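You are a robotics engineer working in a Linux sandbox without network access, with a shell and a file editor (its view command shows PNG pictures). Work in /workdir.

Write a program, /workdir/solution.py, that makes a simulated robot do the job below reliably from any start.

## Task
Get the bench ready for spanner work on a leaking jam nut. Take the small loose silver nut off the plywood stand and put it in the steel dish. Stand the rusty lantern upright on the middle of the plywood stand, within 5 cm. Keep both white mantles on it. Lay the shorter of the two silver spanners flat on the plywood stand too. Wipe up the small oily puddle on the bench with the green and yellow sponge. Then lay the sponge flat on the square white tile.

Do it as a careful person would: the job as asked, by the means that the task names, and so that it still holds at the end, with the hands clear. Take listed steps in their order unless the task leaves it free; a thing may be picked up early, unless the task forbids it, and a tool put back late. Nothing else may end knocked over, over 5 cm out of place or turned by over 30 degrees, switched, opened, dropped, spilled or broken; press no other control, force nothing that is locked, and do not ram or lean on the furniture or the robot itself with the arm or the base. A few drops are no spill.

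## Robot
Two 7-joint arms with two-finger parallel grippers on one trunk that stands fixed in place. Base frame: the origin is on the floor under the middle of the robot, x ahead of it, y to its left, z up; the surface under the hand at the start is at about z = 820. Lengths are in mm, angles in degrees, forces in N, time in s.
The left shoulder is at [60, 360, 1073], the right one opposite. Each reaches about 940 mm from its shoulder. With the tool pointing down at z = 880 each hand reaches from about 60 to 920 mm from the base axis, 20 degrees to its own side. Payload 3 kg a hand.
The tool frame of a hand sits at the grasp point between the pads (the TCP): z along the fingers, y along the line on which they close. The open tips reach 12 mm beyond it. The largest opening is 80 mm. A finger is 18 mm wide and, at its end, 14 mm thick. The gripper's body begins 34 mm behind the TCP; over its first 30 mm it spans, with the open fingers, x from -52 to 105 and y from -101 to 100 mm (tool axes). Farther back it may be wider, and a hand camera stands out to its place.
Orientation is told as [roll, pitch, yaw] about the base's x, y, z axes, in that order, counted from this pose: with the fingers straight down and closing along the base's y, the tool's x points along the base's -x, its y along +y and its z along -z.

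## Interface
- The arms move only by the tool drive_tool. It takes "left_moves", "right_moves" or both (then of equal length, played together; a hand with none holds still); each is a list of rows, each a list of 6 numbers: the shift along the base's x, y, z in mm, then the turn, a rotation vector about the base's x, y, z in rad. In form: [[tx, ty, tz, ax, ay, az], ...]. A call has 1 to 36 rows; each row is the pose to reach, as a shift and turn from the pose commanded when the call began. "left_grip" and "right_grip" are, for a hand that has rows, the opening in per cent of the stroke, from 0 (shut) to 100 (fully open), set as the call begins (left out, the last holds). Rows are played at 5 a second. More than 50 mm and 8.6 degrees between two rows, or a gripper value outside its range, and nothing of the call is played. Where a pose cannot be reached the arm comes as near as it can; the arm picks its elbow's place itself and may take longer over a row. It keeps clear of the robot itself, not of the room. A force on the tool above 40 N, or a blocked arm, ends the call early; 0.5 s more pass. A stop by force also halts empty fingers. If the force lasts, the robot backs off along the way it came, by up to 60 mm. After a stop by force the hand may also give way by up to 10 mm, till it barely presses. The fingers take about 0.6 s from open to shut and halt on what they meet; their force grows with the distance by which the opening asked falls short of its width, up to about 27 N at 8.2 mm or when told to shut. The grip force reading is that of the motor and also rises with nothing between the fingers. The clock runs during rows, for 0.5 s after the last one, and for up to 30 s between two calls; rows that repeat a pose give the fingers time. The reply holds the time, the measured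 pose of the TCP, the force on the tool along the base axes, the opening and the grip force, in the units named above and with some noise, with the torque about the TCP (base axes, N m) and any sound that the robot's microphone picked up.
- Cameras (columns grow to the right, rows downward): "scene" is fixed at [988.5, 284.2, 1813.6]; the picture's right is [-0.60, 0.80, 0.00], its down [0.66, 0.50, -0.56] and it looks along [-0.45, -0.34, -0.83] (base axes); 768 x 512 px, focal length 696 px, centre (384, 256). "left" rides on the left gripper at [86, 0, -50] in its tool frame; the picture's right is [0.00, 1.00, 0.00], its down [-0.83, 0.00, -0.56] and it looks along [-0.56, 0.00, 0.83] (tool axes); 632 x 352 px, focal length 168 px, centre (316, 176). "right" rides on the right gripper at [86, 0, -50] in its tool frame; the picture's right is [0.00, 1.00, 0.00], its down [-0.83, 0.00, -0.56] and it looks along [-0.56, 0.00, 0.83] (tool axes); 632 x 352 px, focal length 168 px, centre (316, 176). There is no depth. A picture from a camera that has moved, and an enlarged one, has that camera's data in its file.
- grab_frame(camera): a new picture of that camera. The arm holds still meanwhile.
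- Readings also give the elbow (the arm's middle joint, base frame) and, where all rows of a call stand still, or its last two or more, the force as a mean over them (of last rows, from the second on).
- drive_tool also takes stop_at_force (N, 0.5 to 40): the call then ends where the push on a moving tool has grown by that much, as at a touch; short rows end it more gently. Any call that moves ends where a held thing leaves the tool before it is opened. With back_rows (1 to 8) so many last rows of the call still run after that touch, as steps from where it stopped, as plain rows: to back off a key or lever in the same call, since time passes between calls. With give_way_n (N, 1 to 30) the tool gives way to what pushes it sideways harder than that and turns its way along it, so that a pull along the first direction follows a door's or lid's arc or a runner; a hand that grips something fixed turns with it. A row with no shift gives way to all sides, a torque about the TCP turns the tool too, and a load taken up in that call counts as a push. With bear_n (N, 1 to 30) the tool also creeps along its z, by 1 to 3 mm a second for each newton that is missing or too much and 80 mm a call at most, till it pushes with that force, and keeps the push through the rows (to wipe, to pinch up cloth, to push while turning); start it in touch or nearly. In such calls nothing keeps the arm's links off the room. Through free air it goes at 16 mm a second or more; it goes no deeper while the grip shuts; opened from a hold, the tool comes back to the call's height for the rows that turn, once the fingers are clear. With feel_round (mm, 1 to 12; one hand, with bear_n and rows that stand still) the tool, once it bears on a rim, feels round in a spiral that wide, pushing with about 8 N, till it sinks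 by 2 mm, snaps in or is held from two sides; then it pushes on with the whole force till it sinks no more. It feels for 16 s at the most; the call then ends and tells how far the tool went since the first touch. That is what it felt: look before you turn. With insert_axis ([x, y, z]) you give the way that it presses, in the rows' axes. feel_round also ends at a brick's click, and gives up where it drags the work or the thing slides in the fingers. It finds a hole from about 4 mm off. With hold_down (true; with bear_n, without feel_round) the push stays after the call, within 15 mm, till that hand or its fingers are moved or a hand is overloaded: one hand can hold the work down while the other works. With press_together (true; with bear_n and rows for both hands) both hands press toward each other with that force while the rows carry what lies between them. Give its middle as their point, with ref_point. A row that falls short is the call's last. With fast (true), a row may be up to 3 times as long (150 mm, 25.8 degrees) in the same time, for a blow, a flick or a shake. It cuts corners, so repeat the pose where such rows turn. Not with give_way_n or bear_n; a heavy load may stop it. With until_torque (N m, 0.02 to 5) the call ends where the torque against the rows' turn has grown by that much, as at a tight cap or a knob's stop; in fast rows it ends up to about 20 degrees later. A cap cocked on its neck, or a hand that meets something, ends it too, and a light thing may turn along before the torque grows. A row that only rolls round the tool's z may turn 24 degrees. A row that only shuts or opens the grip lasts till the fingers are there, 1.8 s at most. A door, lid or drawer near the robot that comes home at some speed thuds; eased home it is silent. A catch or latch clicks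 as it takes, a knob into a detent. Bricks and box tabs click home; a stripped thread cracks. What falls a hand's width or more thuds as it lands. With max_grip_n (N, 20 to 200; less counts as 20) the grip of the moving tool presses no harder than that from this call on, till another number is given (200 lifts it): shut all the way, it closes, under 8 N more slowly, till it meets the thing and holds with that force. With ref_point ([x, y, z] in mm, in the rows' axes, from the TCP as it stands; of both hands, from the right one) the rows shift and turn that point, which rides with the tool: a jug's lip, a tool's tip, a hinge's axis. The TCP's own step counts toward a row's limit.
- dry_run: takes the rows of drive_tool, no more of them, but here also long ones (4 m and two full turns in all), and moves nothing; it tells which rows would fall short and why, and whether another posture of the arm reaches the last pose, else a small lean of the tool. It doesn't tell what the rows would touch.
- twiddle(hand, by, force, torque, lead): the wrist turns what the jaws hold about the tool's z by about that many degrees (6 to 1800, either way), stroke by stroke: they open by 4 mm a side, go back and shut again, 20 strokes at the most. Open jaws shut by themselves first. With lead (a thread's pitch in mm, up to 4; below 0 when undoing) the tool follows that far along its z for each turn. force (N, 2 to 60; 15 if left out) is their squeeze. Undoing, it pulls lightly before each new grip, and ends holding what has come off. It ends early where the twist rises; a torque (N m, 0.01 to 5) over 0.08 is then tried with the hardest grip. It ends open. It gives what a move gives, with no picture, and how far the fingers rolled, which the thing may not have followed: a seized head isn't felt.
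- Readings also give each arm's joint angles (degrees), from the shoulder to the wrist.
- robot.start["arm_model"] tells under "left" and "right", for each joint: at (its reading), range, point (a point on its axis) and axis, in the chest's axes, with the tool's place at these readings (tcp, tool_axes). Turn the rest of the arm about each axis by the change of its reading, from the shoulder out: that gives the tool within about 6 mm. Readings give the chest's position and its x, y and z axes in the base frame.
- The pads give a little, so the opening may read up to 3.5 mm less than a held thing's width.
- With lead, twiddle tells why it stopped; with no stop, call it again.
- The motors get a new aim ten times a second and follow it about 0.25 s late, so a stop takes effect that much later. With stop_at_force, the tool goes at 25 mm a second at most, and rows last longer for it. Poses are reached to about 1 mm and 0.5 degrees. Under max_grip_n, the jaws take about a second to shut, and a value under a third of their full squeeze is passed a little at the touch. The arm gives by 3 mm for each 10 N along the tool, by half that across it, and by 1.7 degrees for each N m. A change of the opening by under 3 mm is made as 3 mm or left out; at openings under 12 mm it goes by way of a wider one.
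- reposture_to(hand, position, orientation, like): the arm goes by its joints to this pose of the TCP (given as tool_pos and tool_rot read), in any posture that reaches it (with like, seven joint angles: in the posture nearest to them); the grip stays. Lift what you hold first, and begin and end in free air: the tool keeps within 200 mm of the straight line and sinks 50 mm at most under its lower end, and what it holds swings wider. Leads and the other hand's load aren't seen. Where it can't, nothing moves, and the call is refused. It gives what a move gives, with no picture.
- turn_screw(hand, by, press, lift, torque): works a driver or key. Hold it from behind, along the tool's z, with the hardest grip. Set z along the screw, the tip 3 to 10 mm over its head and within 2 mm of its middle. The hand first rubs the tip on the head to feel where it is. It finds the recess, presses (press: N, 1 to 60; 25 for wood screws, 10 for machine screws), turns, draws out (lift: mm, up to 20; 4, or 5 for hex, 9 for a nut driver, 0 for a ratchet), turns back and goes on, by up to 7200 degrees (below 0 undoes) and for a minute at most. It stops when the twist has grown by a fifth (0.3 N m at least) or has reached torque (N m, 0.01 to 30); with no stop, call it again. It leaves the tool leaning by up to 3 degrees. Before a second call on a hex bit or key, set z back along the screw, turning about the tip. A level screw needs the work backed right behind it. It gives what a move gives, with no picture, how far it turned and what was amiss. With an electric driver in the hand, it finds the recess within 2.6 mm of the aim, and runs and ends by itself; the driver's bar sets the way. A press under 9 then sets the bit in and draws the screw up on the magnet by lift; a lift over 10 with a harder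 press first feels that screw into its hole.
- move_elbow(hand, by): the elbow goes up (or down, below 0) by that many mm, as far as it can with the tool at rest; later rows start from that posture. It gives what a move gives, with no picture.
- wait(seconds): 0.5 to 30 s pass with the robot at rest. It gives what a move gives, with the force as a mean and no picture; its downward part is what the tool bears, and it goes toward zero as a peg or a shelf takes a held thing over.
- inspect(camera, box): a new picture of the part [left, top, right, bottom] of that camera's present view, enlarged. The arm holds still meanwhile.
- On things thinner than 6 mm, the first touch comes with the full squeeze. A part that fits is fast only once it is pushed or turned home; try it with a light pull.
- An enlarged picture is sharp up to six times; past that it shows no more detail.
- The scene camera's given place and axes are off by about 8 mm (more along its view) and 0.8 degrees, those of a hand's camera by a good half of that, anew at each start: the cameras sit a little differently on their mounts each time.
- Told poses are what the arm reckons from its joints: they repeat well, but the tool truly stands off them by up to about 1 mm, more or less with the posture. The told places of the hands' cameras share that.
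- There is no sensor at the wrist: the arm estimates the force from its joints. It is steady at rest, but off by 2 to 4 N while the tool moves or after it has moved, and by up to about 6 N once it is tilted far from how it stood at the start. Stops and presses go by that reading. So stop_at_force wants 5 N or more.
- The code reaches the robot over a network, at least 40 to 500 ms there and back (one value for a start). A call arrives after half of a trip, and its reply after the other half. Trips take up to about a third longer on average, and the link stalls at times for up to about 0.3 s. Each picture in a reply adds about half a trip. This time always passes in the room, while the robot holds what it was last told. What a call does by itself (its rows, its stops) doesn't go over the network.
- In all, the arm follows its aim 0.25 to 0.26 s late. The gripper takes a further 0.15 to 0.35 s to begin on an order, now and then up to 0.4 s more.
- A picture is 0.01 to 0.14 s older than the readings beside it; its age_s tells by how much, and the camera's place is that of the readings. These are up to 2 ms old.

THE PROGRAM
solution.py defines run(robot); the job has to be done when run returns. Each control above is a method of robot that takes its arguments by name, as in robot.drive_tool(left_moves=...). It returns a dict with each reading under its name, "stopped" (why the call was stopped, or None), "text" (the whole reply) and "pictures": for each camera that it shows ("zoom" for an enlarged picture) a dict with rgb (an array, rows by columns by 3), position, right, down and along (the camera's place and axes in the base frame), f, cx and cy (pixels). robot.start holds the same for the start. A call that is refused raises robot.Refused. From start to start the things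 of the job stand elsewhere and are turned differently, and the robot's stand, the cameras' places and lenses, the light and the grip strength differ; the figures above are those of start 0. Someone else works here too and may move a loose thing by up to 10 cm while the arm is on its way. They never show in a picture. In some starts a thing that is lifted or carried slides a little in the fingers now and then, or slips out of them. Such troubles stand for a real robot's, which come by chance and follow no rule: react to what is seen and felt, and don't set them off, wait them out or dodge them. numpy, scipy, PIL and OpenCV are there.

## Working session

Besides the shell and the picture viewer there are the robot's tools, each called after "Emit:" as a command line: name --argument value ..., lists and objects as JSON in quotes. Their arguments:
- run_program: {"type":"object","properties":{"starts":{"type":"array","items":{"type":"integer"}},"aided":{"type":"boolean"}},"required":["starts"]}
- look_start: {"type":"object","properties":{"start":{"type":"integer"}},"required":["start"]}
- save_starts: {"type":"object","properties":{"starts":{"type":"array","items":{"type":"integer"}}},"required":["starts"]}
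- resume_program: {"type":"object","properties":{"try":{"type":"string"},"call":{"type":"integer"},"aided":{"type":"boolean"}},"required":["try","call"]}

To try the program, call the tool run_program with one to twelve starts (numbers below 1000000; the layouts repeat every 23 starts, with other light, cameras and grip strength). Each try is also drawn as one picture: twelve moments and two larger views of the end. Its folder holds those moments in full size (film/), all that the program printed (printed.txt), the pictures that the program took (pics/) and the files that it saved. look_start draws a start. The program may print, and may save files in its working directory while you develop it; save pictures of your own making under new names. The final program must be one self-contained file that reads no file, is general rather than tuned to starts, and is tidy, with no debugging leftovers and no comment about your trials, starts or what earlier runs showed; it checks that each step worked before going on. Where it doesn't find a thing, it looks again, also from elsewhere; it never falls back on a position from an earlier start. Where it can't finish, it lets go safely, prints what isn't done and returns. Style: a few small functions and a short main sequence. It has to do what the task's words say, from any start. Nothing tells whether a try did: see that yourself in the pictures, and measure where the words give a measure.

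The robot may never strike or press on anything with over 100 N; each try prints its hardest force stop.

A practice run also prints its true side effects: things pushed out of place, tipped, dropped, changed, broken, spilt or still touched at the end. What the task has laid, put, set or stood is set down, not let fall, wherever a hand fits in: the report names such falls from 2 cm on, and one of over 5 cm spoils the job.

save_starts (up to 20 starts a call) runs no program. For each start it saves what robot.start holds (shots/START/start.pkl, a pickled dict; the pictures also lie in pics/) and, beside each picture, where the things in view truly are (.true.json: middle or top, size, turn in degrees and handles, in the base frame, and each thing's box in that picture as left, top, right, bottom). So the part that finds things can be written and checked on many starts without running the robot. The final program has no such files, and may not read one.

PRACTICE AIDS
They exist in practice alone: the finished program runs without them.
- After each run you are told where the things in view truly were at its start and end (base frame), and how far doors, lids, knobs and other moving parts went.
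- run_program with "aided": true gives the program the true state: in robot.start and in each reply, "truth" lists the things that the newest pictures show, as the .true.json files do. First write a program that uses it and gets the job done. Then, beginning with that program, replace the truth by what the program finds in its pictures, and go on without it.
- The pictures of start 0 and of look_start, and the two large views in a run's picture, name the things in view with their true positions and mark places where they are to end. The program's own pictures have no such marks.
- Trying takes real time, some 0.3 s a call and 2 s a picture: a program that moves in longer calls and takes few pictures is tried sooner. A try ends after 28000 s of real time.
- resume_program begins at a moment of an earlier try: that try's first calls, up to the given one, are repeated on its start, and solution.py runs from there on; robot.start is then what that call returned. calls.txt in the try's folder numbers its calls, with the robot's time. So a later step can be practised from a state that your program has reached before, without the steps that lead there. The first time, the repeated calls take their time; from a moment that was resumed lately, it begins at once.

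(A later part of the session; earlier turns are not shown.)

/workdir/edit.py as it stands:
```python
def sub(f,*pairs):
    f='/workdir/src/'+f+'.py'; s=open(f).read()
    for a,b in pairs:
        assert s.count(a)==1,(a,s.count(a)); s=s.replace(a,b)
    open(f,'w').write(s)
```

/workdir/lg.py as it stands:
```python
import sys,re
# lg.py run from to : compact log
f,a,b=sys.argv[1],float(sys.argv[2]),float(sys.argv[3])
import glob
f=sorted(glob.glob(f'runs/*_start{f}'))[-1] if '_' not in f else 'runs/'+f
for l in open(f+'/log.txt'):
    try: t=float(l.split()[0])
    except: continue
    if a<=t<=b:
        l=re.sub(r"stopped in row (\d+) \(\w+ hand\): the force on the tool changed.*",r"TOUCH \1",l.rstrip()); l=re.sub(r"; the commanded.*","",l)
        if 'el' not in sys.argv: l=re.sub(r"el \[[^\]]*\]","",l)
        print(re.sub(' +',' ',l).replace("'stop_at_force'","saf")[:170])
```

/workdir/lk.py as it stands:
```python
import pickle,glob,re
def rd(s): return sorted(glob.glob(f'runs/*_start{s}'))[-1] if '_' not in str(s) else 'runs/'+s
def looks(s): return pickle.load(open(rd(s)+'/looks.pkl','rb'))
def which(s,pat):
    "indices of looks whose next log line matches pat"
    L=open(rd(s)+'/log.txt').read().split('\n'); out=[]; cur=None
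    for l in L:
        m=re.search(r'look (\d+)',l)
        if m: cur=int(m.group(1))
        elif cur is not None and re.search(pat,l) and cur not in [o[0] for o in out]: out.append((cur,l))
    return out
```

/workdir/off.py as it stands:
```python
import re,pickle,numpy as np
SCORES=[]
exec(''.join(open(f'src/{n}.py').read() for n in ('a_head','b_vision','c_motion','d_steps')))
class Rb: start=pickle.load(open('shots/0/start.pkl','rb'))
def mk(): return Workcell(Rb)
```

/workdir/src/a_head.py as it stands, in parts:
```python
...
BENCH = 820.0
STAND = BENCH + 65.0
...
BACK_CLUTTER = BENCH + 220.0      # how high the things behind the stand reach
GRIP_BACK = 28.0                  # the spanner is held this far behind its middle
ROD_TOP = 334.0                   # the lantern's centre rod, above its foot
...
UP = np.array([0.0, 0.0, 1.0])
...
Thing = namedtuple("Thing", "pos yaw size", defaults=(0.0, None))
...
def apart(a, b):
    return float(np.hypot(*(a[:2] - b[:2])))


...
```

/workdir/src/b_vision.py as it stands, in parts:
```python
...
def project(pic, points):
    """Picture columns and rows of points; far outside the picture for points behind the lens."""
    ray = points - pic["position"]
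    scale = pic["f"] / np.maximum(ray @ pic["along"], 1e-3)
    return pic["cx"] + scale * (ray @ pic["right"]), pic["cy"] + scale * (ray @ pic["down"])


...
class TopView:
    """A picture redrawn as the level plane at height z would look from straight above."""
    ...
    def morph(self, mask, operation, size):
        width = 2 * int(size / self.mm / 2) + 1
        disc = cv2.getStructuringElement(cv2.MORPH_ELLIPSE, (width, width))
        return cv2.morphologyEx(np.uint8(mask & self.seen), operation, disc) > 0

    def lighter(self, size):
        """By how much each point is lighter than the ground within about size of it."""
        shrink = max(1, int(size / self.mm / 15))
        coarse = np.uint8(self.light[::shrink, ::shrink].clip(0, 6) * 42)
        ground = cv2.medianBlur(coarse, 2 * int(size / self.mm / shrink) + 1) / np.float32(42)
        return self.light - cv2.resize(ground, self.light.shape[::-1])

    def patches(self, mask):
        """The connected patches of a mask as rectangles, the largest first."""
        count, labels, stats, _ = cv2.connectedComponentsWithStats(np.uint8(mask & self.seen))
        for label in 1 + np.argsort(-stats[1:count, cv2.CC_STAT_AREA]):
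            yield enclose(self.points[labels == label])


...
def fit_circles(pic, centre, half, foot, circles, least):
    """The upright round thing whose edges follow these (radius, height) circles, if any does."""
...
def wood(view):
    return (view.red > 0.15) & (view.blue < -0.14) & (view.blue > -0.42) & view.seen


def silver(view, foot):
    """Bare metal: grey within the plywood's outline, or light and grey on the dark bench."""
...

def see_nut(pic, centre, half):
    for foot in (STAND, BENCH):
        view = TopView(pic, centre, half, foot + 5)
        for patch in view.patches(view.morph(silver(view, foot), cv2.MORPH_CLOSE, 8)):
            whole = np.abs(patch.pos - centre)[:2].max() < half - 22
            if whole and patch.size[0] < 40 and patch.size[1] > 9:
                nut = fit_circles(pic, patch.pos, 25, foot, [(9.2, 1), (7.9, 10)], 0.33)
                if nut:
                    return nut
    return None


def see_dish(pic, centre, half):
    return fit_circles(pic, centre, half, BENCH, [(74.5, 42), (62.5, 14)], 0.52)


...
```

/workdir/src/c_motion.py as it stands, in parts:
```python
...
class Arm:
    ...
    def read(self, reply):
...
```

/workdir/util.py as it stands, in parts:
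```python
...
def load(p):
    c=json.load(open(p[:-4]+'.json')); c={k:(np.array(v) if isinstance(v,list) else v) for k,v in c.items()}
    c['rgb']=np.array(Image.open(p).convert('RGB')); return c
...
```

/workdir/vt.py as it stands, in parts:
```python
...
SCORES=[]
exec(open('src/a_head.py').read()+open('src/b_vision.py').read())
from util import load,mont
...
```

```bash
cd /workdir && python lg.py 14 100 400 | grep -v "look" | grep -B4 -m2 "SETBACK the right" | cut -c1-150; cat > t14.py <<'E'
from off import *
import glob
from lk import looks, which
D=[]
for f in sorted(glob.glob('runs/021_start*/fallen.pkl')):
    data,known=pickle.load(open(f,'rb'))
    D+=[(f[14:-11],k,p,c,h,np.array(t['centre']),t['tilt']) for k,p,c,h,t in data]
L=looks('020_start13')
for i in range(13,60):
    p,c,h=L[i]
    if h in (210,180,176,184,60): D.append(('x13','far',p,c-5*UP,h,np.array([596,-172,828.]),99))
pickle.dump(D,open('fallen_all.pkl','wb'))
print(len(D))
rows=[]
for n,(s,k,pic,centre,half,true,tilt) in enumerate(D):
    for foot in (STAND,BENCH):
        view=TopView(pic,centre,half,foot+5)
        m=view.morph(silver(view,foot),cv2.MORPH_CLOSE,8)
        for patch in view.patches(m):
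            if np.abs(patch.pos-centre)[:2].max()<half-22 and patch.size[0]<40 and patch.size[1]>9:
                SCORES.clear(); fit_circles(pic,patch.pos,25,foot,[(9.2,1),(7.9,10)],0.33)
                r=np.linalg.norm((view.points-patch.pos)[...,:2],axis=-1); ring=(r>16)&(r<30)
                li=view.lighter(30)
                plain=((np.abs(li)<0.25)&view.seen)[ring].mean()
                dark=(li[r<10]<-0.3).mean(); spread=view.light[r<9].std()
                ok=apart(patch.pos,true)<15 and (foot==STAND)==(true[2]>870)
                rows.append((ok,s,n,k,foot,tilt,patch.pos[:2].round(),np.round(patch.size),SCORES[0],plain,dark,spread,apart(patch.pos,true)))
pickle.dump(rows,open('rows.pkl','wb'))
for r in rows:
    if r[0]: print(*r[1:8],'c%.2f p%.2f d%.2f s%.2f e%.0f'%r[8:])
print('neg',sum(not r[0] for r in rows))
E
python t14.py
```

```text
 145.4 r n1 [456.3 -40.7 837.3 38.8 0.1] op 40.3 gf 0.0 F [-0.2 0.4 -1.0] 
 147.0 r n1 {'right_grip': 0.0} [456.4 -40.6 837.4 38.8 0.1] op 10.1 gf 34.9 F [-0.3 0.1 -0.5] 
 149.9 r n10 [456.1 -41.3 929.9 38.8 -0.1] op 10.1 gf 35.0 F [-0.9 0.2 -1.1] 
 153.8 r n20 [665.2 39.0 929.9 4.7 -23.1] op 10.1 gf 35.2 F [-0.6 -0.1 1.4] 
 153.8 SETBACK the right hand fell short of its aim
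--
 189.7 r n1 [459.6 -40.1 836.4 38.6 0.2] op 40.3 gf 0.0 F [-2.1 -0.3 0.1] 
 191.2 r n1 {'right_grip': 0.0} [459.7 -40.1 836.6 38.6 0.2] op 10.1 gf 35.1 F [-1.9 -0.2 -0.3] 
 194.0 r n10 [460.0 -40.2 930.1 38.6 0.1] op 10.1 gf 35.0 F [-0.6 -0.3 -1.7] 
 198.3 r n26 [665.4 62.0 929.3 55.0 -17.9] op 10.1 gf 34.6 F [-0.8 0.7 0.8] 
 198.3 SETBACK the right hand fell short of its aim
441
0 0 close 885.0 0 [809.  37.] [24. 18.] c0.50 p0.97 d0.66 s0.31 e2
0 1 close 885.0 0 [809.  37.] [25. 14.] c0.52 p1.00 d0.51 s0.22 e2
0 7 far 820.0 180 [ 602. -176.] [19. 18.] c0.47 p0.87 d0.01 s0.17 e2
0 11 far 820.0 180 [ 602. -176.] [19. 19.] c0.53 p0.87 d0.01 s0.20 e2
0 18 far 820.0 180 [ 604. -173.] [18. 17.] c0.40 p0.84 d0.00 s0.12 e2
0 21 far 820.0 180 [ 604. -173.] [18. 17.] c0.36 p0.86 d0.00 s0.16 e2
0 24 far 820.0 180 [ 603. -177.] [17. 17.] c0.36 p0.84 d0.00 s0.06 e3
0 25 far 820.0 180 [ 603. -177.] [17. 17.] c0.34 p0.84 d0.00 s0.07 e3
0 27 far 820.0 180 [ 603. -177.] [18. 17.] c0.35 p0.83 d0.00 s0.13 e3
0 28 far 820.0 180 [ 603. -177.] [18. 17.] c0.36 p0.84 d0.00 s0.12 e3
0 30 close 820.0 180 [ 601. -172.] [20. 20.] c0.40 p0.81 d0.06 s0.59 e2
0 31 close 820.0 180 [ 602. -172.] [21. 21.] c0.53 p0.83 d0.02 s0.34 e2
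0 32 close 820.0 180 [ 601. -172.] [20. 20.] c0.40 p0.81 d0.05 s0.57 e2
0 33 close 820.0 180 [ 602. -172.] [21. 21.] c0.55 p0.83 d0.01 s0.32 e2
0 34 close 820.0 180 [ 601. -172.] [20. 20.] c0.40 p0.81 d0.06 s0.60 e2
0 35 close 820.0 180 [ 600. -172.] [21. 21.] c0.52 p0.83 d0.02 s0.33 e2
0 41 far 820.0 180 [ 602. -175.] [18. 18.] c0.48 p0.87 d0.01 s0.15 e1
0 45 far 820.0 180 [ 602. -176.] [19. 19.] c0.52 p0.87 d0.02 s0.18 e2
0 50 close 820.0 180 [ 601. -173.] [20. 20.] c0.40 p0.81 d0.06 s0.58 e2
0 51 close 820.0 180 [ 602. -172.] [21. 21.] c0.54 p0.83 d0.01 s0.34 e2
0 52 close 820.0 180 [ 601. -173.] [20. 20.] c0.40 p0.81 d0.06 s0.60 e2
0 53 close 820.0 180 [ 602. -172.] [21. 21.] c0.52 p0.84 d0.01 s0.31 e2
0 54 close 820.0 180 [ 601. -172.] [20. 20.] c0.40 p0.81 d0.06 s0.56 e2
0 55 close 820.0 180 [ 601. -172.] [21. 21.] c0.54 p0.83 d0.02 s0.32 e2
0 61 far 820.0 180 [ 602. -176.] [19. 18.] c0.48 p0.87 d0.00 s0.14 e2
0 65 far 820.0 180 [ 602. -175.] [19. 19.] c0.52 p0.87 d0.01 s0.18 e1
0 70 close 820.0 180 [ 601. -172.] [20. 20.] c0.40 p0.81 d0.06 s0.59 e2
0 71 close 820.0 180 [ 602. -172.] [21. 21.] c0.53 p0.83 d0.02 s0.32 e2
14 72 close 885.0 0 [630.  86.] [21. 17.] c0.64 p0.77 d0.41 s0.38 e2
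14 73 close 885.0 0 [631.  86.] [20. 15.] c0.62 p0.82 d0.39 s0.36 e1
14 74 close 820.0 0 [ 599. -255.] [21. 18.] c0.53 p0.85 d0.10 s0.58 e2
14 75 close 820.0 0 [ 600. -256.] [21. 16.] c0.55 p0.83 d0.05 s0.44 e1
14 81 far 820.0 180 [560. -56.] [19. 19.] c0.46 p1.00 d0.03 s0.29 e3
14 83 far 820.0 180 [562. -56.] [19. 12.] c0.40 p0.64 d0.04 s0.42 e6
14 85 far 820.0 180 [559. -56.] [20. 20.] c0.51 p1.00 d0.03 s0.34 e2
14 90 far 820.0 180 [562. -50.] [19. 11.] c0.21 p0.62 d0.06 s0.32 e9
14 92 far 820.0 180 [558. -52.] [19. 18.] c0.34 p1.00 d0.00 s0.14 e5
14 93 far 820.0 180 [559. -52.] [18. 18.] c0.34 p0.99 d0.00 s0.16 e6
14 95 far 820.0 180 [558. -52.] [18. 18.] c0.34 p0.99 d0.02 s0.21 e5
14 96 far 820.0 180 [559. -52.] [19. 19.] c0.36 p0.99 d0.02 s0.25 e5
14 97 far 820.0 180 [562. -58.] [19. 18.] c0.47 p1.00 d0.02 s0.22 e5
14 99 far 820.0 180 [562. -57.] [18. 18.] c0.51 p1.00 d0.01 s0.19 e5
14 102 far 820.0 180 [562. -58.] [19. 18.] c0.46 p1.00 d0.03 s0.24 e5
14 104 close 820.0 180 [560. -55.] [20. 19.] c0.34 p1.00 d0.05 s0.37 e3
14 105 close 820.0 180 [560. -55.] [18. 18.] c0.39 p1.00 d0.04 s0.28 e4
14 108 far 820.0 99 [459. -39.] [11.  9.] c0.27 p0.79 d0.04 s0.37 e3
14 111 far 820.0 99 [458. -39.] [13. 10.] c0.34 p0.81 d0.10 s0.40 e3
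14 122 close 820.0 99 [462. -39.] [14. 12.] c0.28 p0.82 d0.12 s0.37 e2
14 123 close 820.0 99 [464. -39.] [11. 10.] c0.26 p0.83 d0.01 s0.30 e4
14 124 close 820.0 99 [462. -42.] [15. 11.] c0.29 p0.83 d0.16 s0.38 e1
14 125 close 820.0 99 [462. -42.] [14. 11.] c0.26 p0.81 d0.05 s0.31 e1
14 140 close 820.0 99 [464. -41.] [13. 12.] c0.31 p0.85 d0.12 s0.37 e2
14 141 close 820.0 99 [466. -41.] [10.  9.] c0.27 p0.85 d0.01 s0.30 e3
3 142 close 885.0 0 [708.  41.] [20. 17.] c0.68 p0.92 d0.41 s0.38 e2
3 143 close 885.0 0 [708.  41.] [19. 14.] c0.65 p0.92 d0.41 s0.32 e2
3 149 far 820.0 180 [ 526. -128.] [19. 19.] c0.52 p1.00 d0.03 s0.31 e2
3 153 far 820.0 180 [ 526. -129.] [20. 20.] c0.49 p1.00 d0.04 s0.34 e1
3 160 far 820.0 180 [ 526. -127.] [20. 19.] c0.46 p1.00 d0.00 s0.12 e3
3 163 far 820.0 180 [ 525. -126.] [19. 18.] c0.42 p0.99 d0.01 s0.21 e3
3 167 far 820.0 180 [ 527. -128.] [19. 19.] c0.57 p1.00 d0.02 s0.22 e1
3 170 far 820.0 180 [ 527. -129.] [18. 18.] c0.49 p1.00 d0.01 s0.23 e0
3 172 close 820.0 180 [ 528. -128.] [20. 20.] c0.39 p1.00 d0.05 s0.48 e2
3 173 close 820.0 180 [ 528. -128.] [20. 20.] c0.45 p1.00 d0.03 s0.34 e1
3 188 close 820.0 180 [ 726. -224.] [20. 20.] c0.40 p0.95 d0.06 s0.66 e2
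3 189 close 820.0 180 [ 725. -224.] [20. 20.] c0.51 p0.94 d0.03 s0.42 e2
3 190 far 885.0 0 [790.  -3.] [24. 13.] c0.50 p1.00 d0.70 s0.29 e6
3 197 far 885.0 0 [791.  -4.] [23. 12.] c0.52 p1.00 d0.69 s0.29 e5
3 202 far 885.0 0 [791.  -4.] [22. 16.] c0.54 p1.00 d0.71 s0.32 e5
3 204 close 885.0 0 [795.  -4.] [21. 17.] c0.58 p0.99 d0.50 s0.41 e1
3 205 close 885.0 0 [795.  -4.] [20. 12.] c0.52 p0.99 d0.44 s0.30 e1
5 206 close 885.0 0 [666. 151.] [21. 17.] c0.59 p1.00 d0.46 s0.34 e1
5 207 close 885.0 0 [666. 151.] [21. 15.] c0.59 p1.00 d0.38 s0.27 e1
5 242 far 820.0 180 [ 553. -270.] [19. 19.] c0.51 p1.00 d0.00 s0.15 e2
5 243 far 820.0 180 [ 553. -270.] [19. 19.] c0.51 p1.00 d0.01 s0.15 e2
5 246 far 820.0 180 [ 552. -271.] [20. 19.] c0.48 p1.00 d0.02 s0.21 e2
5 252 close 820.0 180 [ 552. -270.] [21. 21.] c0.39 p1.00 d0.05 s0.44 e2
5 253 close 820.0 180 [ 552. -270.] [21. 21.] c0.46 p1.00 d0.01 s0.24 e2
5 259 far 820.0 99 [557. -83.] [13.  9.] c0.32 p1.00 d0.18 s0.47 e4
5 263 far 820.0 99 [555. -85.] [12.  9.] c0.32 p1.00 d0.13 s0.43 e3
5 268 close 820.0 99 [558. -83.] [13. 10.] c0.39 p1.00 d0.35 s0.49 e4
8 270 close 885.0 0 [707.  75.] [22. 17.] c0.66 p1.00 d0.42 s0.37 e3
8 271 close 885.0 0 [707.  75.] [21. 14.] c0.68 p1.00 d0.32 s0.29 e3
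8 277 far 820.0 0 [ 544. -117.] [21. 14.] c0.62 p0.96 d0.02 s0.32 e9
8 281 far 820.0 0 [ 545. -116.] [19. 15.] c0.65 p0.92 d0.04 s0.37 e7
8 288 far 820.0 0 [ 545. -121.] [25. 14.] c0.39 p0.92 d0.00 s0.26 e10
8 291 far 820.0 0 [ 545. -121.] [24. 14.] c0.50 p0.90 d0.06 s0.38 e10
8 295 far 820.0 0 [ 544. -113.] [23. 16.] c0.48 p0.99 d0.00 s0.24 e8
8 298 far 820.0 0 [ 544. -115.] [22. 16.] c0.54 p0.99 d0.03 s0.36 e8
8 300 close 820.0 0 [ 549. -115.] [20. 18.] c0.65 p0.78 d0.08 s0.53 e3
8 301 close 820.0 0 [ 550. -115.] [21. 14.] c0.62 p0.76 d0.02 s0.28 e3
8 307 far 820.0 0 [ 519. -150.] [20. 14.] c0.65 p1.00 d0.03 s0.36 e9
8 311 far 820.0 0 [ 520. -150.] [19. 15.] c0.65 p1.00 d0.04 s0.40 e7
8 316 close 820.0 0 [ 524. -149.] [21. 16.] c0.63 p0.99 d0.08 s0.53 e3
8 317 close 820.0 0 [ 524. -150.] [20. 13.] c0.61 p1.00 d0.01 s0.26 e3
8 318 far 885.0 0 [671.  -8.] [22. 15.] c0.59 p1.00 d0.49 s0.29 e12
8 323 far 885.0 0 [671.  -8.] [22. 15.] c0.57 p0.79 d0.49 s0.26 e11
8 324 far 885.0 0 [671.  -7.] [23. 15.] c0.58 p0.80 d0.46 s0.27 e11
8 325 far 885.0 0 [674.  -7.] [21. 15.] c0.56 p1.00 d0.40 s0.27 e8
8 327 far 885.0 0 [674.  -7.] [22. 15.] c0.56 p1.00 d0.40 s0.29 e8
8 332 close 885.0 0 [679.  -5.] [20. 17.] c0.66 p1.00 d0.44 s0.37 e3
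8 333 close 885.0 0 [679.  -6.] [18. 16.] c0.61 p1.00 d0.41 s0.27 e4
9 334 close 885.0 0 [816.  -4.] [25. 18.] c0.47 p1.00 d0.77 s0.28 e2
9 335 close 885.0 0 [816.  -2.] [25. 13.] c0.45 p1.00 d0.60 s0.23 e2
9 336 close 820.0 180 [ 553. -131.] [20. 20.] c0.39 p1.00 d0.04 s0.42 e5
9 337 close 820.0 180 [ 553. -131.] [20. 20.] c0.46 p1.00 d0.02 s0.30 e4
9 338 close 820.0 180 [ 554. -130.] [20. 20.] c0.40 p1.00 d0.04 s0.42 e4
9 339 close 820.0 180 [ 554. -130.] [20. 19.] c0.46 p1.00 d0.02 s0.27 e4
9 345 far 820.0 180 [ 560. -138.] [19. 19.] c0.53 p1.00 d0.02 s0.23 e7
9 349 far 820.0 180 [ 558. -136.] [20. 20.] c0.54 p1.00 d0.02 s0.27 e5
9 356 far 820.0 180 [ 561. -132.] [19. 19.] c0.45 p1.00 d0.00 s0.11 e9
9 359 far 820.0 180 [ 561. -132.] [19. 19.] c0.43 p1.00 d0.01 s0.21 e9
9 363 far 820.0 180 [ 559. -141.] [19. 19.] c0.50 p1.00 d0.00 s0.10 e8
9 366 far 820.0 180 [ 559. -141.] [19. 18.] c0.47 p1.00 d0.00 s0.14 e8
9 368 close 820.0 180 [ 554. -136.] [20. 20.] c0.40 p1.00 d0.06 s0.43 e1
9 369 close 820.0 180 [ 554. -136.] [21. 20.] c0.47 p1.00 d0.02 s0.30 e0
9 370 far 820.0 99 [683. -52.] [17. 11.] c0.35 p0.66 d0.10 s0.53 e11
9 375 far 820.0 99 [683. -52.] [18. 10.] c0.35 p0.59 d0.11 s0.51 e11
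9 377 far 820.0 99 [680. -52.] [14.  9.] c0.35 p0.57 d0.31 s0.60 e8
9 379 far 820.0 99 [681. -52.] [14. 10.] c0.35 p0.57 d0.34 s0.60 e9
9 384 far 820.0 99 [682. -54.] [18. 12.] c0.35 p0.70 d0.12 s0.52 e10
9 389 far 820.0 99 [683. -52.] [18. 10.] c0.34 p0.57 d0.08 s0.50 e11
9 391 far 820.0 99 [681. -52.] [14.  9.] c0.34 p0.57 d0.33 s0.63 e10
9 393 far 820.0 99 [681. -51.] [15. 10.] c0.37 p0.57 d0.23 s0.56 e9
neg 293
```

```bash
cd /workdir && cat > t15.py <<'E'
from off import *
from PIL import Image, ImageDraw
D=pickle.load(open('fallen_all.pkl','rb'))
tiles=[]
for n,(s,k,pic,centre,half,true,tilt) in enumerate(D):
    if tilt==99 and np.abs(true-centre)[:2].max()<half-22:
        v=TopView(pic,true,30,825); u,w=project(pic,v.points)
        if v.seen.mean()<.5: continue
        rgb=cv2.remap(pic['rgb'],np.float32(u),np.float32(w),cv2.INTER_LINEAR)
        V=TopView(pic,centre,half,825); li=V.lighter(30); i=((true-V.points[0,0])[:2]/V.mm).astype(int); r=int(30/V.mm)
        m=np.dstack([li>0.25,V.red-V.blue>0.28,li<-0.25])[max(0,i[0]-r):i[0]+r,max(0,i[1]-r):i[1]+r]
        t=Image.new('RGB',(100,200)); t.paste(Image.fromarray(rgb).resize((100,100)),(0,0)); t.paste(Image.fromarray(np.uint8(m)*255).resize((100,100)),(0,100))
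        ImageDraw.Draw(t).text((0,0),f'{s} {n} {half:.0f}',fill='yellow'); tiles.append(t)
print(len(tiles))
W=Image.new('RGB',(1400,200*((len(tiles)+13)//14)))
for k,t in enumerate(tiles): W.paste(t,(k%14*100,k//14*200))
W.save('view/a.png')
E
python t15.py
```

```text
41
```

View /workdir/view/a.png

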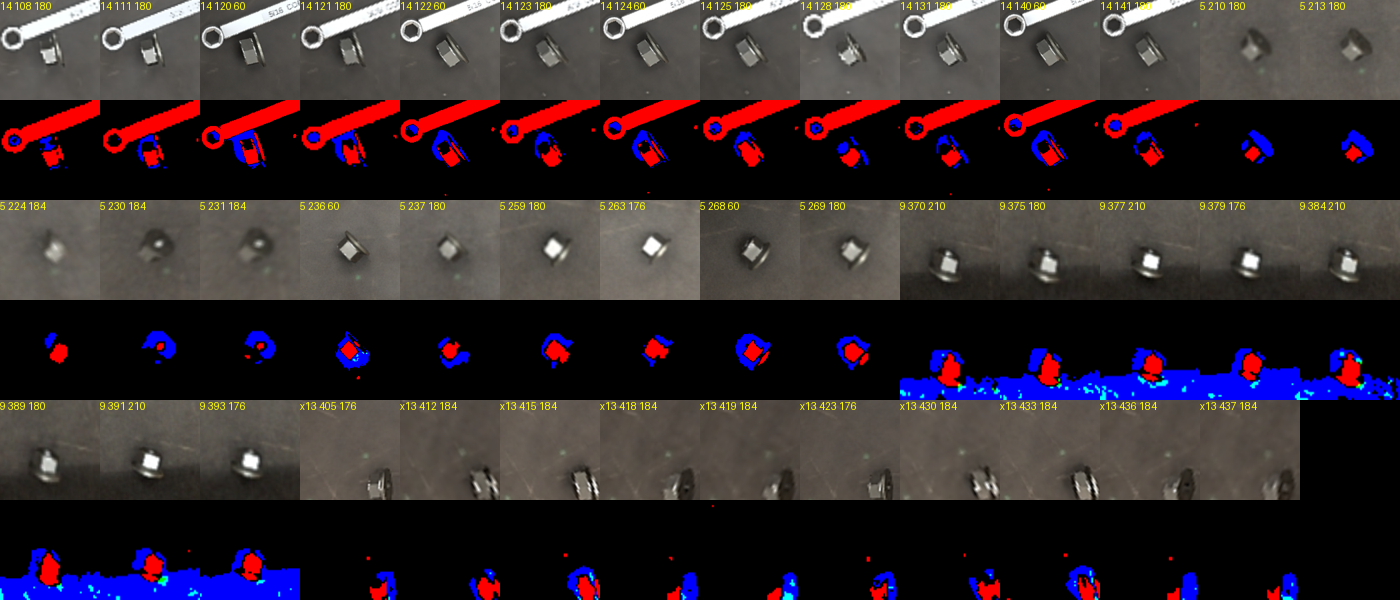

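```bash
cd /workdir && cat > t16.py <<'E'
from off import *
D=pickle.load(open('fallen_all.pkl','rb'))
rows=[]
for n,(s,k,pic,centre,half,true,tilt) in enumerate(D):
    if s=='x13': true=np.array([617,-156,828.])
    for foot in (STAND,BENCH):
        view=TopView(pic,centre,half,foot+7)
        li=view.lighter(30)
        m=view.morph(np.abs(li)>0.25,cv2.MORPH_CLOSE,4) if foot==BENCH else view.morph(silver(view,foot),cv2.MORPH_CLOSE,8)
        hit=False
        for patch in view.patches(m):
            if np.abs(patch.pos-centre)[:2].max()<half-22 and 12<patch.size[0]<32 and patch.size[1]>10:
                r=np.linalg.norm((view.points-patch.pos)[...,:2],axis=-1); ring=(r>16)&(r<30); core=r<8
                plain=((np.abs(li)<0.25)&view.seen)[ring].mean()
                ok=apart(patch.pos,true)<15 and (foot==STAND)==(true[2]>870); hit|=ok
                rows.append((ok,s,n,k,foot,tilt,patch.pos[:2].round(),np.round(patch.size),plain,m[core].mean(),np.percentile(li[core],90),np.percentile(li[r<12],8),np.median((view.red-view.blue)[core]),np.median((view.red-view.blue)[ring]),apart(patch.pos,true)))
pickle.dump(rows,open('rows.pkl','wb'))
E
python t16.py; python - <<'E'
import pickle
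rows=pickle.load(open('/workdir/rows.pkl','rb'))
f='p%.2f fill%.2f hi%.2f lo%.2f col%.2f ring%.2f e%.0f'
for r in rows:
    if r[0] and r[5]==99: print(*r[1:8],f%r[8:])
print()
print(sum(not r[0] for r in rows))
for r in rows:
    if not r[0] and r[8]>0.7 and r[9]>0.55 and r[7][1]>=12 and (r[10]>0.2 or r[4]>870): print(*r[1:8],f%r[8:])
E
```

```text
14 125 close 820.0 99 [459. -44.] [20. 14.] p0.80 fill0.87 hi0.61 lo-0.30 col0.08 ring0.11 e3
14 128 far 820.0 99 [464. -42.] [19. 13.] p0.82 fill0.85 hi0.58 lo-0.34 col0.08 ring0.09 e1
14 131 far 820.0 99 [463. -42.] [22. 13.] p0.83 fill0.73 hi0.57 lo-0.36 col0.07 ring0.09 e0
14 140 close 820.0 99 [462. -44.] [22. 15.] p0.83 fill0.78 hi0.61 lo-0.46 col0.10 ring0.11 e3
14 141 close 820.0 99 [461. -45.] [20. 14.] p0.80 fill0.61 hi0.58 lo-0.28 col0.09 ring0.11 e3
5 210 far 820.0 99 [ 475. -191.] [19. 15.] p1.00 fill0.99 hi0.38 lo-0.47 col0.13 ring0.11 e4
5 213 far 820.0 99 [ 475. -190.] [18. 15.] p1.00 fill0.97 hi0.35 lo-0.49 col0.14 ring0.11 e4
5 224 far 820.0 99 [ 475. -193.] [17. 10.] p1.00 fill0.57 hi0.54 lo-0.26 col0.09 ring0.11 e2
5 230 far 820.0 99 [ 472. -187.] [19. 13.] p1.00 fill0.77 hi0.08 lo-0.47 col0.15 ring0.13 e9
5 231 far 820.0 99 [ 472. -187.] [18. 12.] p1.00 fill0.75 hi0.07 lo-0.42 col0.15 ring0.13 e9
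5 236 close 820.0 99 [ 479. -194.] [22. 16.] p1.00 fill0.98 hi0.58 lo-0.60 col0.10 ring0.10 e2
5 237 close 820.0 99 [ 480. -193.] [19. 16.] p1.00 fill0.84 hi0.50 lo-0.39 col0.09 ring0.10 e3
5 259 far 820.0 99 [554. -84.] [20. 16.] p1.00 fill0.98 hi0.99 lo-0.37 col0.07 ring0.13 e3
5 263 far 820.0 99 [554. -84.] [18. 12.] p1.00 fill0.78 hi0.79 lo-0.33 col0.08 ring0.11 e3
5 268 close 820.0 99 [556. -87.] [20. 20.] p1.00 fill1.00 hi0.76 lo-0.55 col0.13 ring0.15 e0
5 269 close 820.0 99 [555. -85.] [19. 19.] p1.00 fill0.96 hi0.75 lo-0.41 col0.12 ring0.14 e2
x13 398 far 820.0 99 [ 617. -152.] [22. 13.] p0.96 fill0.73 hi0.47 lo-0.43 col0.11 ring0.15 e4
x13 403 far 820.0 99 [ 617. -153.] [20. 14.] p0.96 fill0.92 hi0.36 lo-0.53 col0.12 ring0.15 e3
x13 405 far 820.0 99 [ 617. -153.] [20. 15.] p0.97 fill0.81 hi0.38 lo-0.50 col0.11 ring0.14 e3
x13 410 far 820.0 99 [ 616. -153.] [26. 17.] p0.95 fill1.00 hi0.51 lo-0.60 col0.11 ring0.16 e3
x13 415 far 820.0 99 [ 617. -153.] [26. 17.] p0.96 fill0.96 hi0.45 lo-0.55 col0.11 ring0.16 e3
x13 417 far 820.0 99 [ 618. -154.] [22. 18.] p0.96 fill0.77 hi0.38 lo-0.55 col0.15 ring0.17 e3
x13 421 far 820.0 99 [ 617. -153.] [20. 14.] p0.97 fill0.76 hi0.37 lo-0.51 col0.10 ring0.15 e3
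x13 423 far 820.0 99 [ 617. -153.] [21. 15.] p0.97 fill0.95 hi0.38 lo-0.54 col0.12 ring0.15 e3
x13 428 far 820.0 99 [ 617. -153.] [26. 18.] p0.96 fill0.99 hi0.47 lo-0.67 col0.12 ring0.16 e3
x13 433 far 820.0 99 [ 616. -153.] [26. 18.] p0.97 fill0.91 hi0.56 lo-0.62 col0.11 ring0.16 e3
x13 435 far 820.0 99 [ 618. -154.] [22. 18.] p0.96 fill0.80 hi0.42 lo-0.59 col0.19 ring0.17 e3
x13 439 far 820.0 99 [ 617. -153.] [20. 14.] p0.96 fill0.93 hi0.39 lo-0.52 col0.13 ring0.15 e3

270
14 78 far 820.0 180 [261. -26.] [26. 21.] p0.99 fill1.00 hi0.33 lo0.11 col0.09 ring0.09 e297
14 79 far 820.0 180 [404. 182.] [30. 14.] p1.00 fill0.69 hi0.37 lo-0.07 col-0.07 ring0.10 e283
14 79 far 820.0 180 [355. 196.] [31. 13.] p1.00 fill0.72 hi0.36 lo-0.06 col-0.09 ring0.11 e324
14 92 far 820.0 180 [ 283. -178.] [21. 20.] p0.75 fill0.83 hi0.31 lo0.10 col0.09 ring0.10 e299
14 96 far 820.0 180 [652.  54.] [21. 13.] p0.96 fill0.67 hi0.22 lo-0.30 col0.22 ring0.27 e146
14 108 far 820.0 99 [261. -22.] [21. 19.] p0.99 fill0.99 hi0.34 lo0.17 col0.10 ring0.10 e196
14 109 far 820.0 99 [404. 182.] [31. 13.] p1.00 fill0.64 hi0.36 lo-0.06 col-0.07 ring0.10 e229
14 128 far 820.0 99 [260. -23.] [21. 20.] p0.99 fill0.99 hi0.34 lo0.17 col0.09 ring0.09 e204
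14 129 far 820.0 99 [404. 182.] [31. 14.] p1.00 fill0.65 hi0.35 lo-0.07 col-0.07 ring0.10 e232
3 146 far 820.0 180 [259. -19.] [24. 17.] p1.00 fill0.97 hi0.33 lo0.19 col0.14 ring0.13 e289
3 147 far 820.0 180 [256. -17.] [21. 20.] p0.98 fill0.91 hi0.32 lo0.17 col0.14 ring0.13 e293
3 176 far 820.0 180 [256. -15.] [24. 20.] p0.99 fill0.80 hi0.32 lo0.18 col0.13 ring0.13 e515
3 192 far 820.0 0 [261. -18.] [23. 22.] p1.00 fill0.90 hi0.34 lo0.16 col0.14 ring0.14 e535
3 193 far 820.0 0 [258. -15.] [23. 22.] p0.99 fill0.96 hi0.34 lo0.19 col0.14 ring0.13 e538
5 210 far 820.0 99 [264. -21.] [24. 16.] p0.99 fill0.96 hi0.33 lo0.09 col0.12 ring0.11 e274
5 210 far 820.0 99 [ 263. -159.] [18. 14.] p0.97 fill0.80 hi0.28 lo0.17 col0.11 ring0.12 e217
5 224 far 820.0 99 [ 286. -299.] [23. 18.] p0.86 fill0.94 hi0.37 lo0.13 col0.11 ring0.12 e218
5 240 far 820.0 180 [263. -20.] [18. 15.] p0.99 fill0.89 hi0.32 lo0.08 col0.11 ring0.11 e385
5 240 far 820.0 180 [ 265. -157.] [19. 14.] p0.97 fill0.91 hi0.30 lo0.17 col0.11 ring0.12 e310
5 256 far 820.0 99 [263. -20.] [22. 15.] p0.99 fill0.92 hi0.30 lo0.15 col0.12 ring0.11 e301
5 256 far 820.0 99 [ 264. -157.] [17. 13.] p0.97 fill0.72 hi0.28 lo0.16 col0.11 ring0.12 e301
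5 262 far 820.0 99 [ 625. -302.] [24. 14.] p0.88 fill0.68 hi0.29 lo-0.46 col0.48 ring0.19 e226
8 274 far 820.0 0 [258. -21.] [20. 18.] p0.99 fill0.89 hi0.31 lo0.16 col0.11 ring0.11 e308
8 288 far 820.0 0 [551. -65.] [28. 12.] p0.98 fill0.64 hi0.36 lo-0.05 col-0.04 ring0.14 e49
8 289 far 820.0 0 [552. -64.] [31. 14.] p0.95 fill0.67 hi0.35 lo-0.08 col-0.03 ring0.15 e50
8 304 far 820.0 0 [258. -23.] [20. 13.] p0.99 fill0.77 hi0.31 lo0.16 col0.10 ring0.11 e297
8 320 far 820.0 0 [ 258. -162.] [24. 19.] p0.97 fill0.98 hi0.35 lo0.17 col0.10 ring0.11 e452
8 320 far 820.0 0 [256. -25.] [24. 17.] p0.99 fill0.86 hi0.30 lo0.13 col0.10 ring0.11 e426
9 343 far 820.0 180 [400.  89.] [28. 12.] p0.98 fill0.58 hi0.32 lo-0.01 col-0.07 ring0.08 e272
9 357 far 820.0 180 [470.  59.] [32. 14.] p1.00 fill0.68 hi0.38 lo-0.03 col-0.08 ring0.09 e212
9 373 far 820.0 99 [400.  88.] [29. 12.] p0.97 fill0.59 hi0.33 lo-0.02 col-0.08 ring0.08 e306
9 387 far 820.0 99 [400.  88.] [27. 12.] p0.97 fill0.55 hi0.33 lo-0.03 col-0.08 ring0.08 e306
x13 400 far 820.0 99 [266. -19.] [25. 20.] p1.00 fill0.78 hi0.34 lo0.13 col0.10 ring0.09 e377
x13 413 far 820.0 99 [493.  -8.] [31. 14.] p1.00 fill0.79 hi0.34 lo0.01 col-0.06 ring0.12 e193
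x13 419 far 820.0 99 [ 500. -118.] [26. 14.] p1.00 fill0.75 hi0.33 lo-0.01 col-0.12 ring0.10 e123
x13 422 far 820.0 99 [ 632. -355.] [25. 22.] p0.90 fill0.81 hi0.32 lo-0.51 col0.53 ring0.17 e200
x13 431 far 820.0 99 [492.  -8.] [31. 14.] p1.00 fill0.75 hi0.35 lo0.00 col-0.06 ring0.11 e194
x13 437 far 820.0 99 [ 500. -118.] [26. 13.] p1.00 fill0.70 hi0.32 lo-0.01 col-0.11 ring0.10 e123
```

```bash
cd /workdir && python - <<'E'
from edit import sub
s=open('src/b_vision.py').read()
old=s[s.index('def see_nut('):s.index('def see_dish(')]
sub('b_vision',(old,'''def lone_patches(view, mask, foot):
    """Nut-sized patches that lie wholly in view, mostly with plain bench or plywood round them."""
    plain = (np.abs(view.lighter(30)) < 0.25) & (wood(view) == (foot == STAND))
    for patch in view.patches(mask):
        if patch.size[0] < 32 and patch.size[1] > 9 and patch.pos[0] > ROBOT_FRONT:
            radius = np.linalg.norm(view.points - patch.pos, axis=-1)
            around = (radius > 16) & (radius < 30)
            if (plain & view.seen)[around].sum() * view.mm ** 2 > 1000:
                yield patch, radius < 11


def see_nut(pic, centre, half):
    views = {foot: TopView(pic, centre, half, foot + 5) for foot in (STAND, BENCH)}
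    for foot, view in views.items():
        for patch, _ in lone_patches(view, view.morph(silver(view, foot), cv2.MORPH_CLOSE, 8), foot):
            nut = fit_circles(pic, patch.pos, 25, foot, [(9.2, 1), (7.9, 10)], 0.33)
            if nut:
                return nut
    for foot, view in views.items():
        # On its side it shows no circles, only light and dark grey facets.
        shade = view.lighter(30)
        facets = view.morph(np.abs(shade) > 0.25, cv2.MORPH_CLOSE, 4)
        for patch, core in lone_patches(view, facets, foot):
            if (patch.size[0] > 16 and np.ptp(np.percentile(shade[core], (8, 92))) > 0.65
                    and np.median((view.red - view.blue)[core]) < 0.25):
                return Thing(np.array([*patch.pos[:2], foot]))
    return None


'''))
sub('a_head',('GRIP_BACK =','ROBOT_FRONT = 250.0               # all that is nearer belongs to the robot\nGRIP_BACK ='))
E
cat > t17.py <<'E'
from off import *
from collections import Counter
D=pickle.load(open('fallen_all.pkl','rb'))
C=Counter()
for n,(s,k,pic,centre,half,true,tilt) in enumerate(D):
    if s=='x13': true=np.array([617,-156,828.])
    SCORES.clear(); r=see_nut(pic,centre,half)
    inview=np.abs(true-centre)[:2].max()<half-22
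    if r is not None and not (apart(r.pos,true)<15 and (r.pos[2]==STAND)==(true[2]>870)): print('FP',s,n,k,r.pos.round(),true,np.round(SCORES[-1:],2)); C['fp']+=1
    elif r is not None: C[k,tilt,'ok']+=1; C[k,tilt,'maxerr']=max(C[k,tilt,'maxerr'],round(apart(r.pos,true),1))
    elif inview: C[k,tilt,'miss']+=1; print('miss',s,n,k,half,tilt,true)
for k in sorted(C,key=str): print(k,C[k])
E
python t17.py
```

```text
FP 0 25 far [ 580. -180.  820.] [ 602. -174.  825.] [0.34]
FP 0 26 far [457. 277. 820.] [ 602. -174.  825.] [0.4]
FP 0 40 far [ 723. -259.  820.] [ 602. -174.  825.] [0.19]
FP 0 46 far [637. 301. 820.] [ 602. -174.  825.] []
FP 0 62 far [641. 298. 820.] [ 602. -174.  825.] []
miss 14 108 far 180.0 99 [456. -41. 828.]
FP 14 114 far [ 819. -250.  820.] [456. -41. 828.] []
FP 14 115 far [ 818. -188.  820.] [456. -41. 828.] [0.16]
miss 14 120 close 60 99 [456. -41. 828.]
miss 14 121 close 180 99 [456. -41. 828.]
miss 14 122 close 60 99 [460. -40. 828.]
miss 14 123 close 180 99 [460. -40. 828.]
miss 14 124 close 60 99 [461. -42. 828.]
miss 14 125 close 180 99 [461. -42. 828.]
FP 14 135 far [ 818. -188.  820.] [463. -42. 828.] [0.15]
FP 3 146 far [ 507. -254.  820.] [ 527. -129.  825.] [0.12]
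FP 3 161 far [ 426. -100.  820.] [ 527. -129.  825.] [0.35]
FP 3 169 far [ 495. -188.  820.] [ 527. -129.  825.] [0.39]
FP 3 171 far [550. 312. 820.] [ 527. -129.  825.] [0.35]
miss 3 199 far 176.0 0 [796.  -4. 890.]
FP 5 216 far [ 479. -408.  820.] [ 477. -194.  828.] [0.12]
FP 5 217 far [477. -74. 820.] [ 477. -194.  828.] [0.42]
miss 5 224 far 184.0 99 [ 477. -194.  828.]
miss 5 230 far 184.0 99 [ 477. -194.  828.]
miss 5 231 far 184.0 99 [ 477. -194.  828.]
FP 5 233 far [ 535. -500.  820.] [ 477. -194.  828.] []
FP 5 234 far [ 851. -204.  820.] [ 477. -194.  828.] [0.15]
FP 5 263 far [477. -73. 820.] [556. -87. 828.] [0.43]
FP 8 294 far [ 354. -166.  820.] [ 552. -114.  825.] [0.44]
FP 8 296 far [576. 404. 820.] [ 552. -114.  825.] [0.32]
FP 8 299 far [547. 309. 820.] [ 552. -114.  825.] [0.34]
FP 9 342 far [504. -99. 820.] [ 553. -136.  825.] [0.37]
FP 9 348 far [ 818. -307.  820.] [ 553. -136.  825.] [0.16]
FP 9 350 far [577.  -8. 820.] [ 553. -136.  825.] [0.39]
FP 9 358 far [ 823. -308.  820.] [ 553. -136.  825.] [0.15]
FP 9 372 far [ 503. -100.  820.] [672. -52. 828.] [0.35]
FP 9 378 far [ 819. -308.  820.] [672. -52. 828.] [0.17]
FP 9 380 far [577.  -8. 820.] [672. -52. 828.] [0.4]
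FP 9 385 far [ 504. -358.  820.] [672. -52. 828.] []
FP 9 386 far [ 501. -100.  820.] [672. -52. 828.] [0.35]
FP 9 394 far [577.  -8. 820.] [672. -52. 828.] [0.41]
FP x13 399 far [ 360. -227.  820.] [ 617. -156.  828.] [0.34]
FP x13 405 far [ 487. -119.  820.] [ 617. -156.  828.] []
FP x13 420 far [556. 310. 820.] [ 617. -156.  828.] [0.37]
FP x13 423 far [ 488. -119.  820.] [ 617. -156.  828.] []
FP x13 424 far [532. 306. 820.] [ 617. -156.  828.] []
FP x13 438 far [556. 310. 820.] [ 617. -156.  828.] [0.34]
('close', 0, 'maxerr') 3.6
('close', 0, 'ok') 22
('close', 180, 'maxerr') 5.4
('close', 180, 'ok') 28
('close', 99, 'maxerr') 2.2
('close', 99, 'miss') 6
('close', 99, 'ok') 6
('far', 0, 'maxerr') 10.2
('far', 0, 'miss') 1
('far', 0, 'ok') 19
('far', 180, 'maxerr') 10.1
('far', 180, 'ok') 43
('far', 99, 'maxerr') 9.8
('far', 99, 'miss') 4
('far', 99, 'ok') 28
fp 36
```

```bash
cd /workdir && python - <<'E'
from edit import sub
s=open('src/b_vision.py').read()
old=s[s.index('def lone_patches('):s.index('def see_dish(')]
sub('b_vision',(old,'''def lone_patches(view, mask, foot):
    """Nut-sized patches that lie wholly in view, with mostly plain plywood or bench round them."""
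    plain = (np.abs(view.lighter(30)) < 0.25) & (wood(view) == (foot == STAND))
    for patch in view.patches(mask):
        if patch.size[0] < 40 and patch.size[1] > 9 and patch.pos[0] > ROBOT_FRONT:
            radius = np.linalg.norm(view.points - patch.pos, axis=-1)
            whole = view.seen[radius < 22].sum() * view.mm ** 2 > 1480
            if whole and plain[(radius > 16) & (radius < 30)].mean() > (0.3 if foot == STAND else 0.7):
                yield patch, radius < 11


def see_nut(pic, centre, half):
    views = {foot: TopView(pic, centre, half, foot + 5) for foot in (STAND, BENCH)}
    for foot, view in views.items():
        for patch, _ in lone_patches(view, view.morph(silver(view, foot), cv2.MORPH_CLOSE, 8), foot):
            nut = fit_circles(pic, patch.pos, 25, foot, [(9.2, 1), (7.9, 10)], 0.33)
            if nut:
                return nut
    for foot, view in views.items():
        # On its side it shows no circles, only light and dark grey facets.
        shade = view.lighter(30)
        facets = view.morph(np.abs(shade) > 0.25, cv2.MORPH_CLOSE, 4)
        for patch, core in lone_patches(view, facets, foot):
            if (16 < patch.size[0] < 28 and np.ptp(np.percentile(shade[core], (8, 92))) > 0.65
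                    and np.median((view.red - view.blue)[core]) < 0.25):
                return Thing(np.array([*patch.pos[:2], foot]))
    return None


'''))
E
python t17.py
```

```text
FP 0 25 far [ 580. -180.  820.] [ 602. -174.  825.] [0.34]
miss 14 108 far 180.0 99 [456. -41. 828.]
miss 14 120 close 60 99 [456. -41. 828.]
miss 14 121 close 180 99 [456. -41. 828.]
miss 14 122 close 60 99 [460. -40. 828.]
miss 14 123 close 180 99 [460. -40. 828.]
miss 14 124 close 60 99 [461. -42. 828.]
miss 14 125 close 180 99 [461. -42. 828.]
miss 3 199 far 176.0 0 [796.  -4. 890.]
miss 5 224 far 184.0 99 [ 477. -194.  828.]
miss 5 230 far 184.0 99 [ 477. -194.  828.]
miss 5 231 far 184.0 99 [ 477. -194.  828.]
FP 5 261 far [654. 254. 885.] [556. -87. 828.] []
miss 8 323 far 180.0 0 [681.  -3. 890.]
miss 8 324 far 180.0 0 [681.  -3. 890.]
miss 9 370 far 210 99 [672. -52. 828.]
miss 9 375 far 180.0 99 [672. -52. 828.]
miss 9 377 far 210 99 [672. -52. 828.]
miss 9 379 far 176.0 99 [672. -52. 828.]
miss 9 384 far 210 99 [672. -52. 828.]
miss 9 389 far 180.0 99 [672. -52. 828.]
miss 9 391 far 210 99 [672. -52. 828.]
miss 9 393 far 176.0 99 [672. -52. 828.]
('close', 0, 'maxerr') 3.6
('close', 0, 'ok') 22
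('close', 180, 'maxerr') 5.4
('close', 180, 'ok') 28
('close', 99, 'maxerr') 2.2
('close', 99, 'miss') 6
('close', 99, 'ok') 6
('far', 0, 'maxerr') 10.2
('far', 0, 'miss') 3
('far', 0, 'ok') 14
('far', 180, 'maxerr') 10.1
('far', 180, 'ok') 39
('far', 99, 'maxerr') 4.3
('far', 99, 'miss') 12
('far', 99, 'ok') 19
fp 2
```

```bash
cd /workdir && python - <<'E'
from edit import sub
sub('b_vision',('''def lone_patches(view, mask, foot):
    """Nut-sized patches that lie wholly in view, with mostly plain plywood or bench round them."""''','''def lone_patches(view, mask, foot, share):
    """Nut-sized patches wholly in view, with that share of plain plywood or bench round them."""'''),
('.mean() > (0.3 if foot == STAND else 0.7):','.mean() > share:'),
('''        for patch, _ in lone_patches(view, view.morph(silver(view, foot), cv2.MORPH_CLOSE, 8), foot):
''','''        metal = view.morph(silver(view, foot), cv2.MORPH_CLOSE, 8)
        for patch, _ in lone_patches(view, metal, foot, 0.3 if foot == STAND else 0.7):
'''),('lone_patches(view, facets, foot)','lone_patches(view, facets, foot, 0.7)'))
E
cat > t18.py <<'E'
from off import *
from lk import looks, which
import glob,os,sys
from multiprocessing import Pool
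def job(d):
    s=d[5:]; out=[]; n=0
    if not os.path.exists(d+'/looks.pkl') or not os.path.getsize(d+'/looks.pkl'): return 0,[]
    L=looks(s)
    for i,l in which(s,'see_nut'):
        p,c,h=L[i]
        if 'axes' not in p: continue
        r=see_nut(p,c-5*UP,h); n+=1
        m=re.search(r'see_nut \[([-\d.]+) ([-\d.]+) ([-\d.]+)\]',l); old=np.array(list(map(float,m.groups()))) if m else None
        if (old is None)!=(r is None) or (r is not None and np.linalg.norm(old-r.pos)>2): out.append((s,i,h,old,None if r is None else r.pos.round()))
    return n,out
if __name__=='__main__':
    R=Pool(4).map(job,[d for d in sorted(glob.glob('runs/0*')) if '009'<=d[5:8]<='020'])
    print(sum(n for n,_ in R))
    for n,o in R:
        for x in o: print(*x)
E
nproc; time python t18.py; python t17.py | grep FP
```

```text
2
359
018_start210 10 180.0 [ 221.1 -168.9  820. ] None
018_start210 14 176.0 [ 496.3 -194.2  820. ] None
019_start2 9 180.0 [ 220.3 -160.1  820. ] None
019_start3 14 180.0 [ 225.8 -163.6  820. ] None
019_start4 13 180.0 [ 228.6 -164.5  820. ] None
019_start5 8 210 [572.  -67.9 820. ] None
019_start5 14 180.0 [ 230.1 -161.6  820. ] None
019_start8 10 180.0 [ 224.1 -168.9  820. ] None
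020_start12 14 180.0 [ 227.2 -167.   820. ] None
020_start13 13 210 None [ 618. -154.  820.]
020_start13 15 180.0 [ 231.3 -161.2  820. ] None
020_start13 18 210 None [ 618. -153.  820.]
020_start13 20 176.0 None [ 618. -153.  820.]
020_start13 25 210 None [ 618. -152.  820.]
020_start13 30 184.0 None [ 618. -152.  820.]
020_start13 32 210 None [ 619. -154.  820.]
020_start13 35 184.0 [555.8 310.1 820. ] None
020_start13 38 210 None [ 617. -153.  820.]
020_start13 40 176.0 None [ 618. -153.  820.]
020_start13 45 210 None [ 618. -152.  820.]
020_start13 50 184.0 None [ 618. -152.  820.]
020_start13 52 210 None [ 618. -154.  820.]
020_start13 55 184.0 [556.  310.4 820. ] None
020_start13 58 210 None [ 617. -152.  820.]
020_start13 60 176.0 None [ 618. -153.  820.]
020_start13 65 210 None [ 618. -152.  820.]
020_start13 70 184.0 None [ 615. -152.  820.]
020_start13 72 210 None [ 618. -153.  820.]
020_start13 75 184.0 [556.5 310.2 820. ] None
020_start13 78 210 None [ 618. -153.  820.]
020_start13 80 176.0 None [ 618. -153.  820.]
020_start13 85 210 None [ 617. -153.  820.]
020_start13 90 184.0 None [ 617. -151.  820.]
020_start13 92 210 None [ 618. -153.  820.]
020_start13 95 184.0 [439.2 282.7 820. ] None
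020_start13 98 210 None [ 617. -153.  820.]
020_start13 100 176.0 None [ 618. -153.  820.]
020_start13 105 210 None [ 617. -151.  820.]
020_start13 110 184.0 None [ 618. -151.  820.]
020_start13 112 210 None [ 619. -154.  820.]
020_start13 115 184.0 [556.5 310.8 820. ] None
020_start13 118 210 None [ 617. -153.  820.]
020_start13 120 176.0 None [ 618. -153.  820.]
020_start13 125 210 None [ 618. -153.  820.]
020_start13 130 184.0 None [ 618. -152.  820.]
020_start13 132 210 None [ 618. -153.  820.]
020_start13 135 184.0 [555.3 309.7 820. ] None
020_start15 8 210 None [ 613. -157.  820.]
020_start15 10 180.0 [ 228.7 -165.2  820. ] None
020_start17 13 180.0 [ 224.4 -160.6  820. ] None
020_start17 28 184.0 [ 624.2 -215.   820. ] None
020_start17 29 60 [ 624.2 -214.4  820. ] None
FP 0 25 far [ 580. -180.  820.] [ 602. -174.  825.] [0.34]
real	0m37.913s
user	0m42.536s
sys	0m14.786s
```

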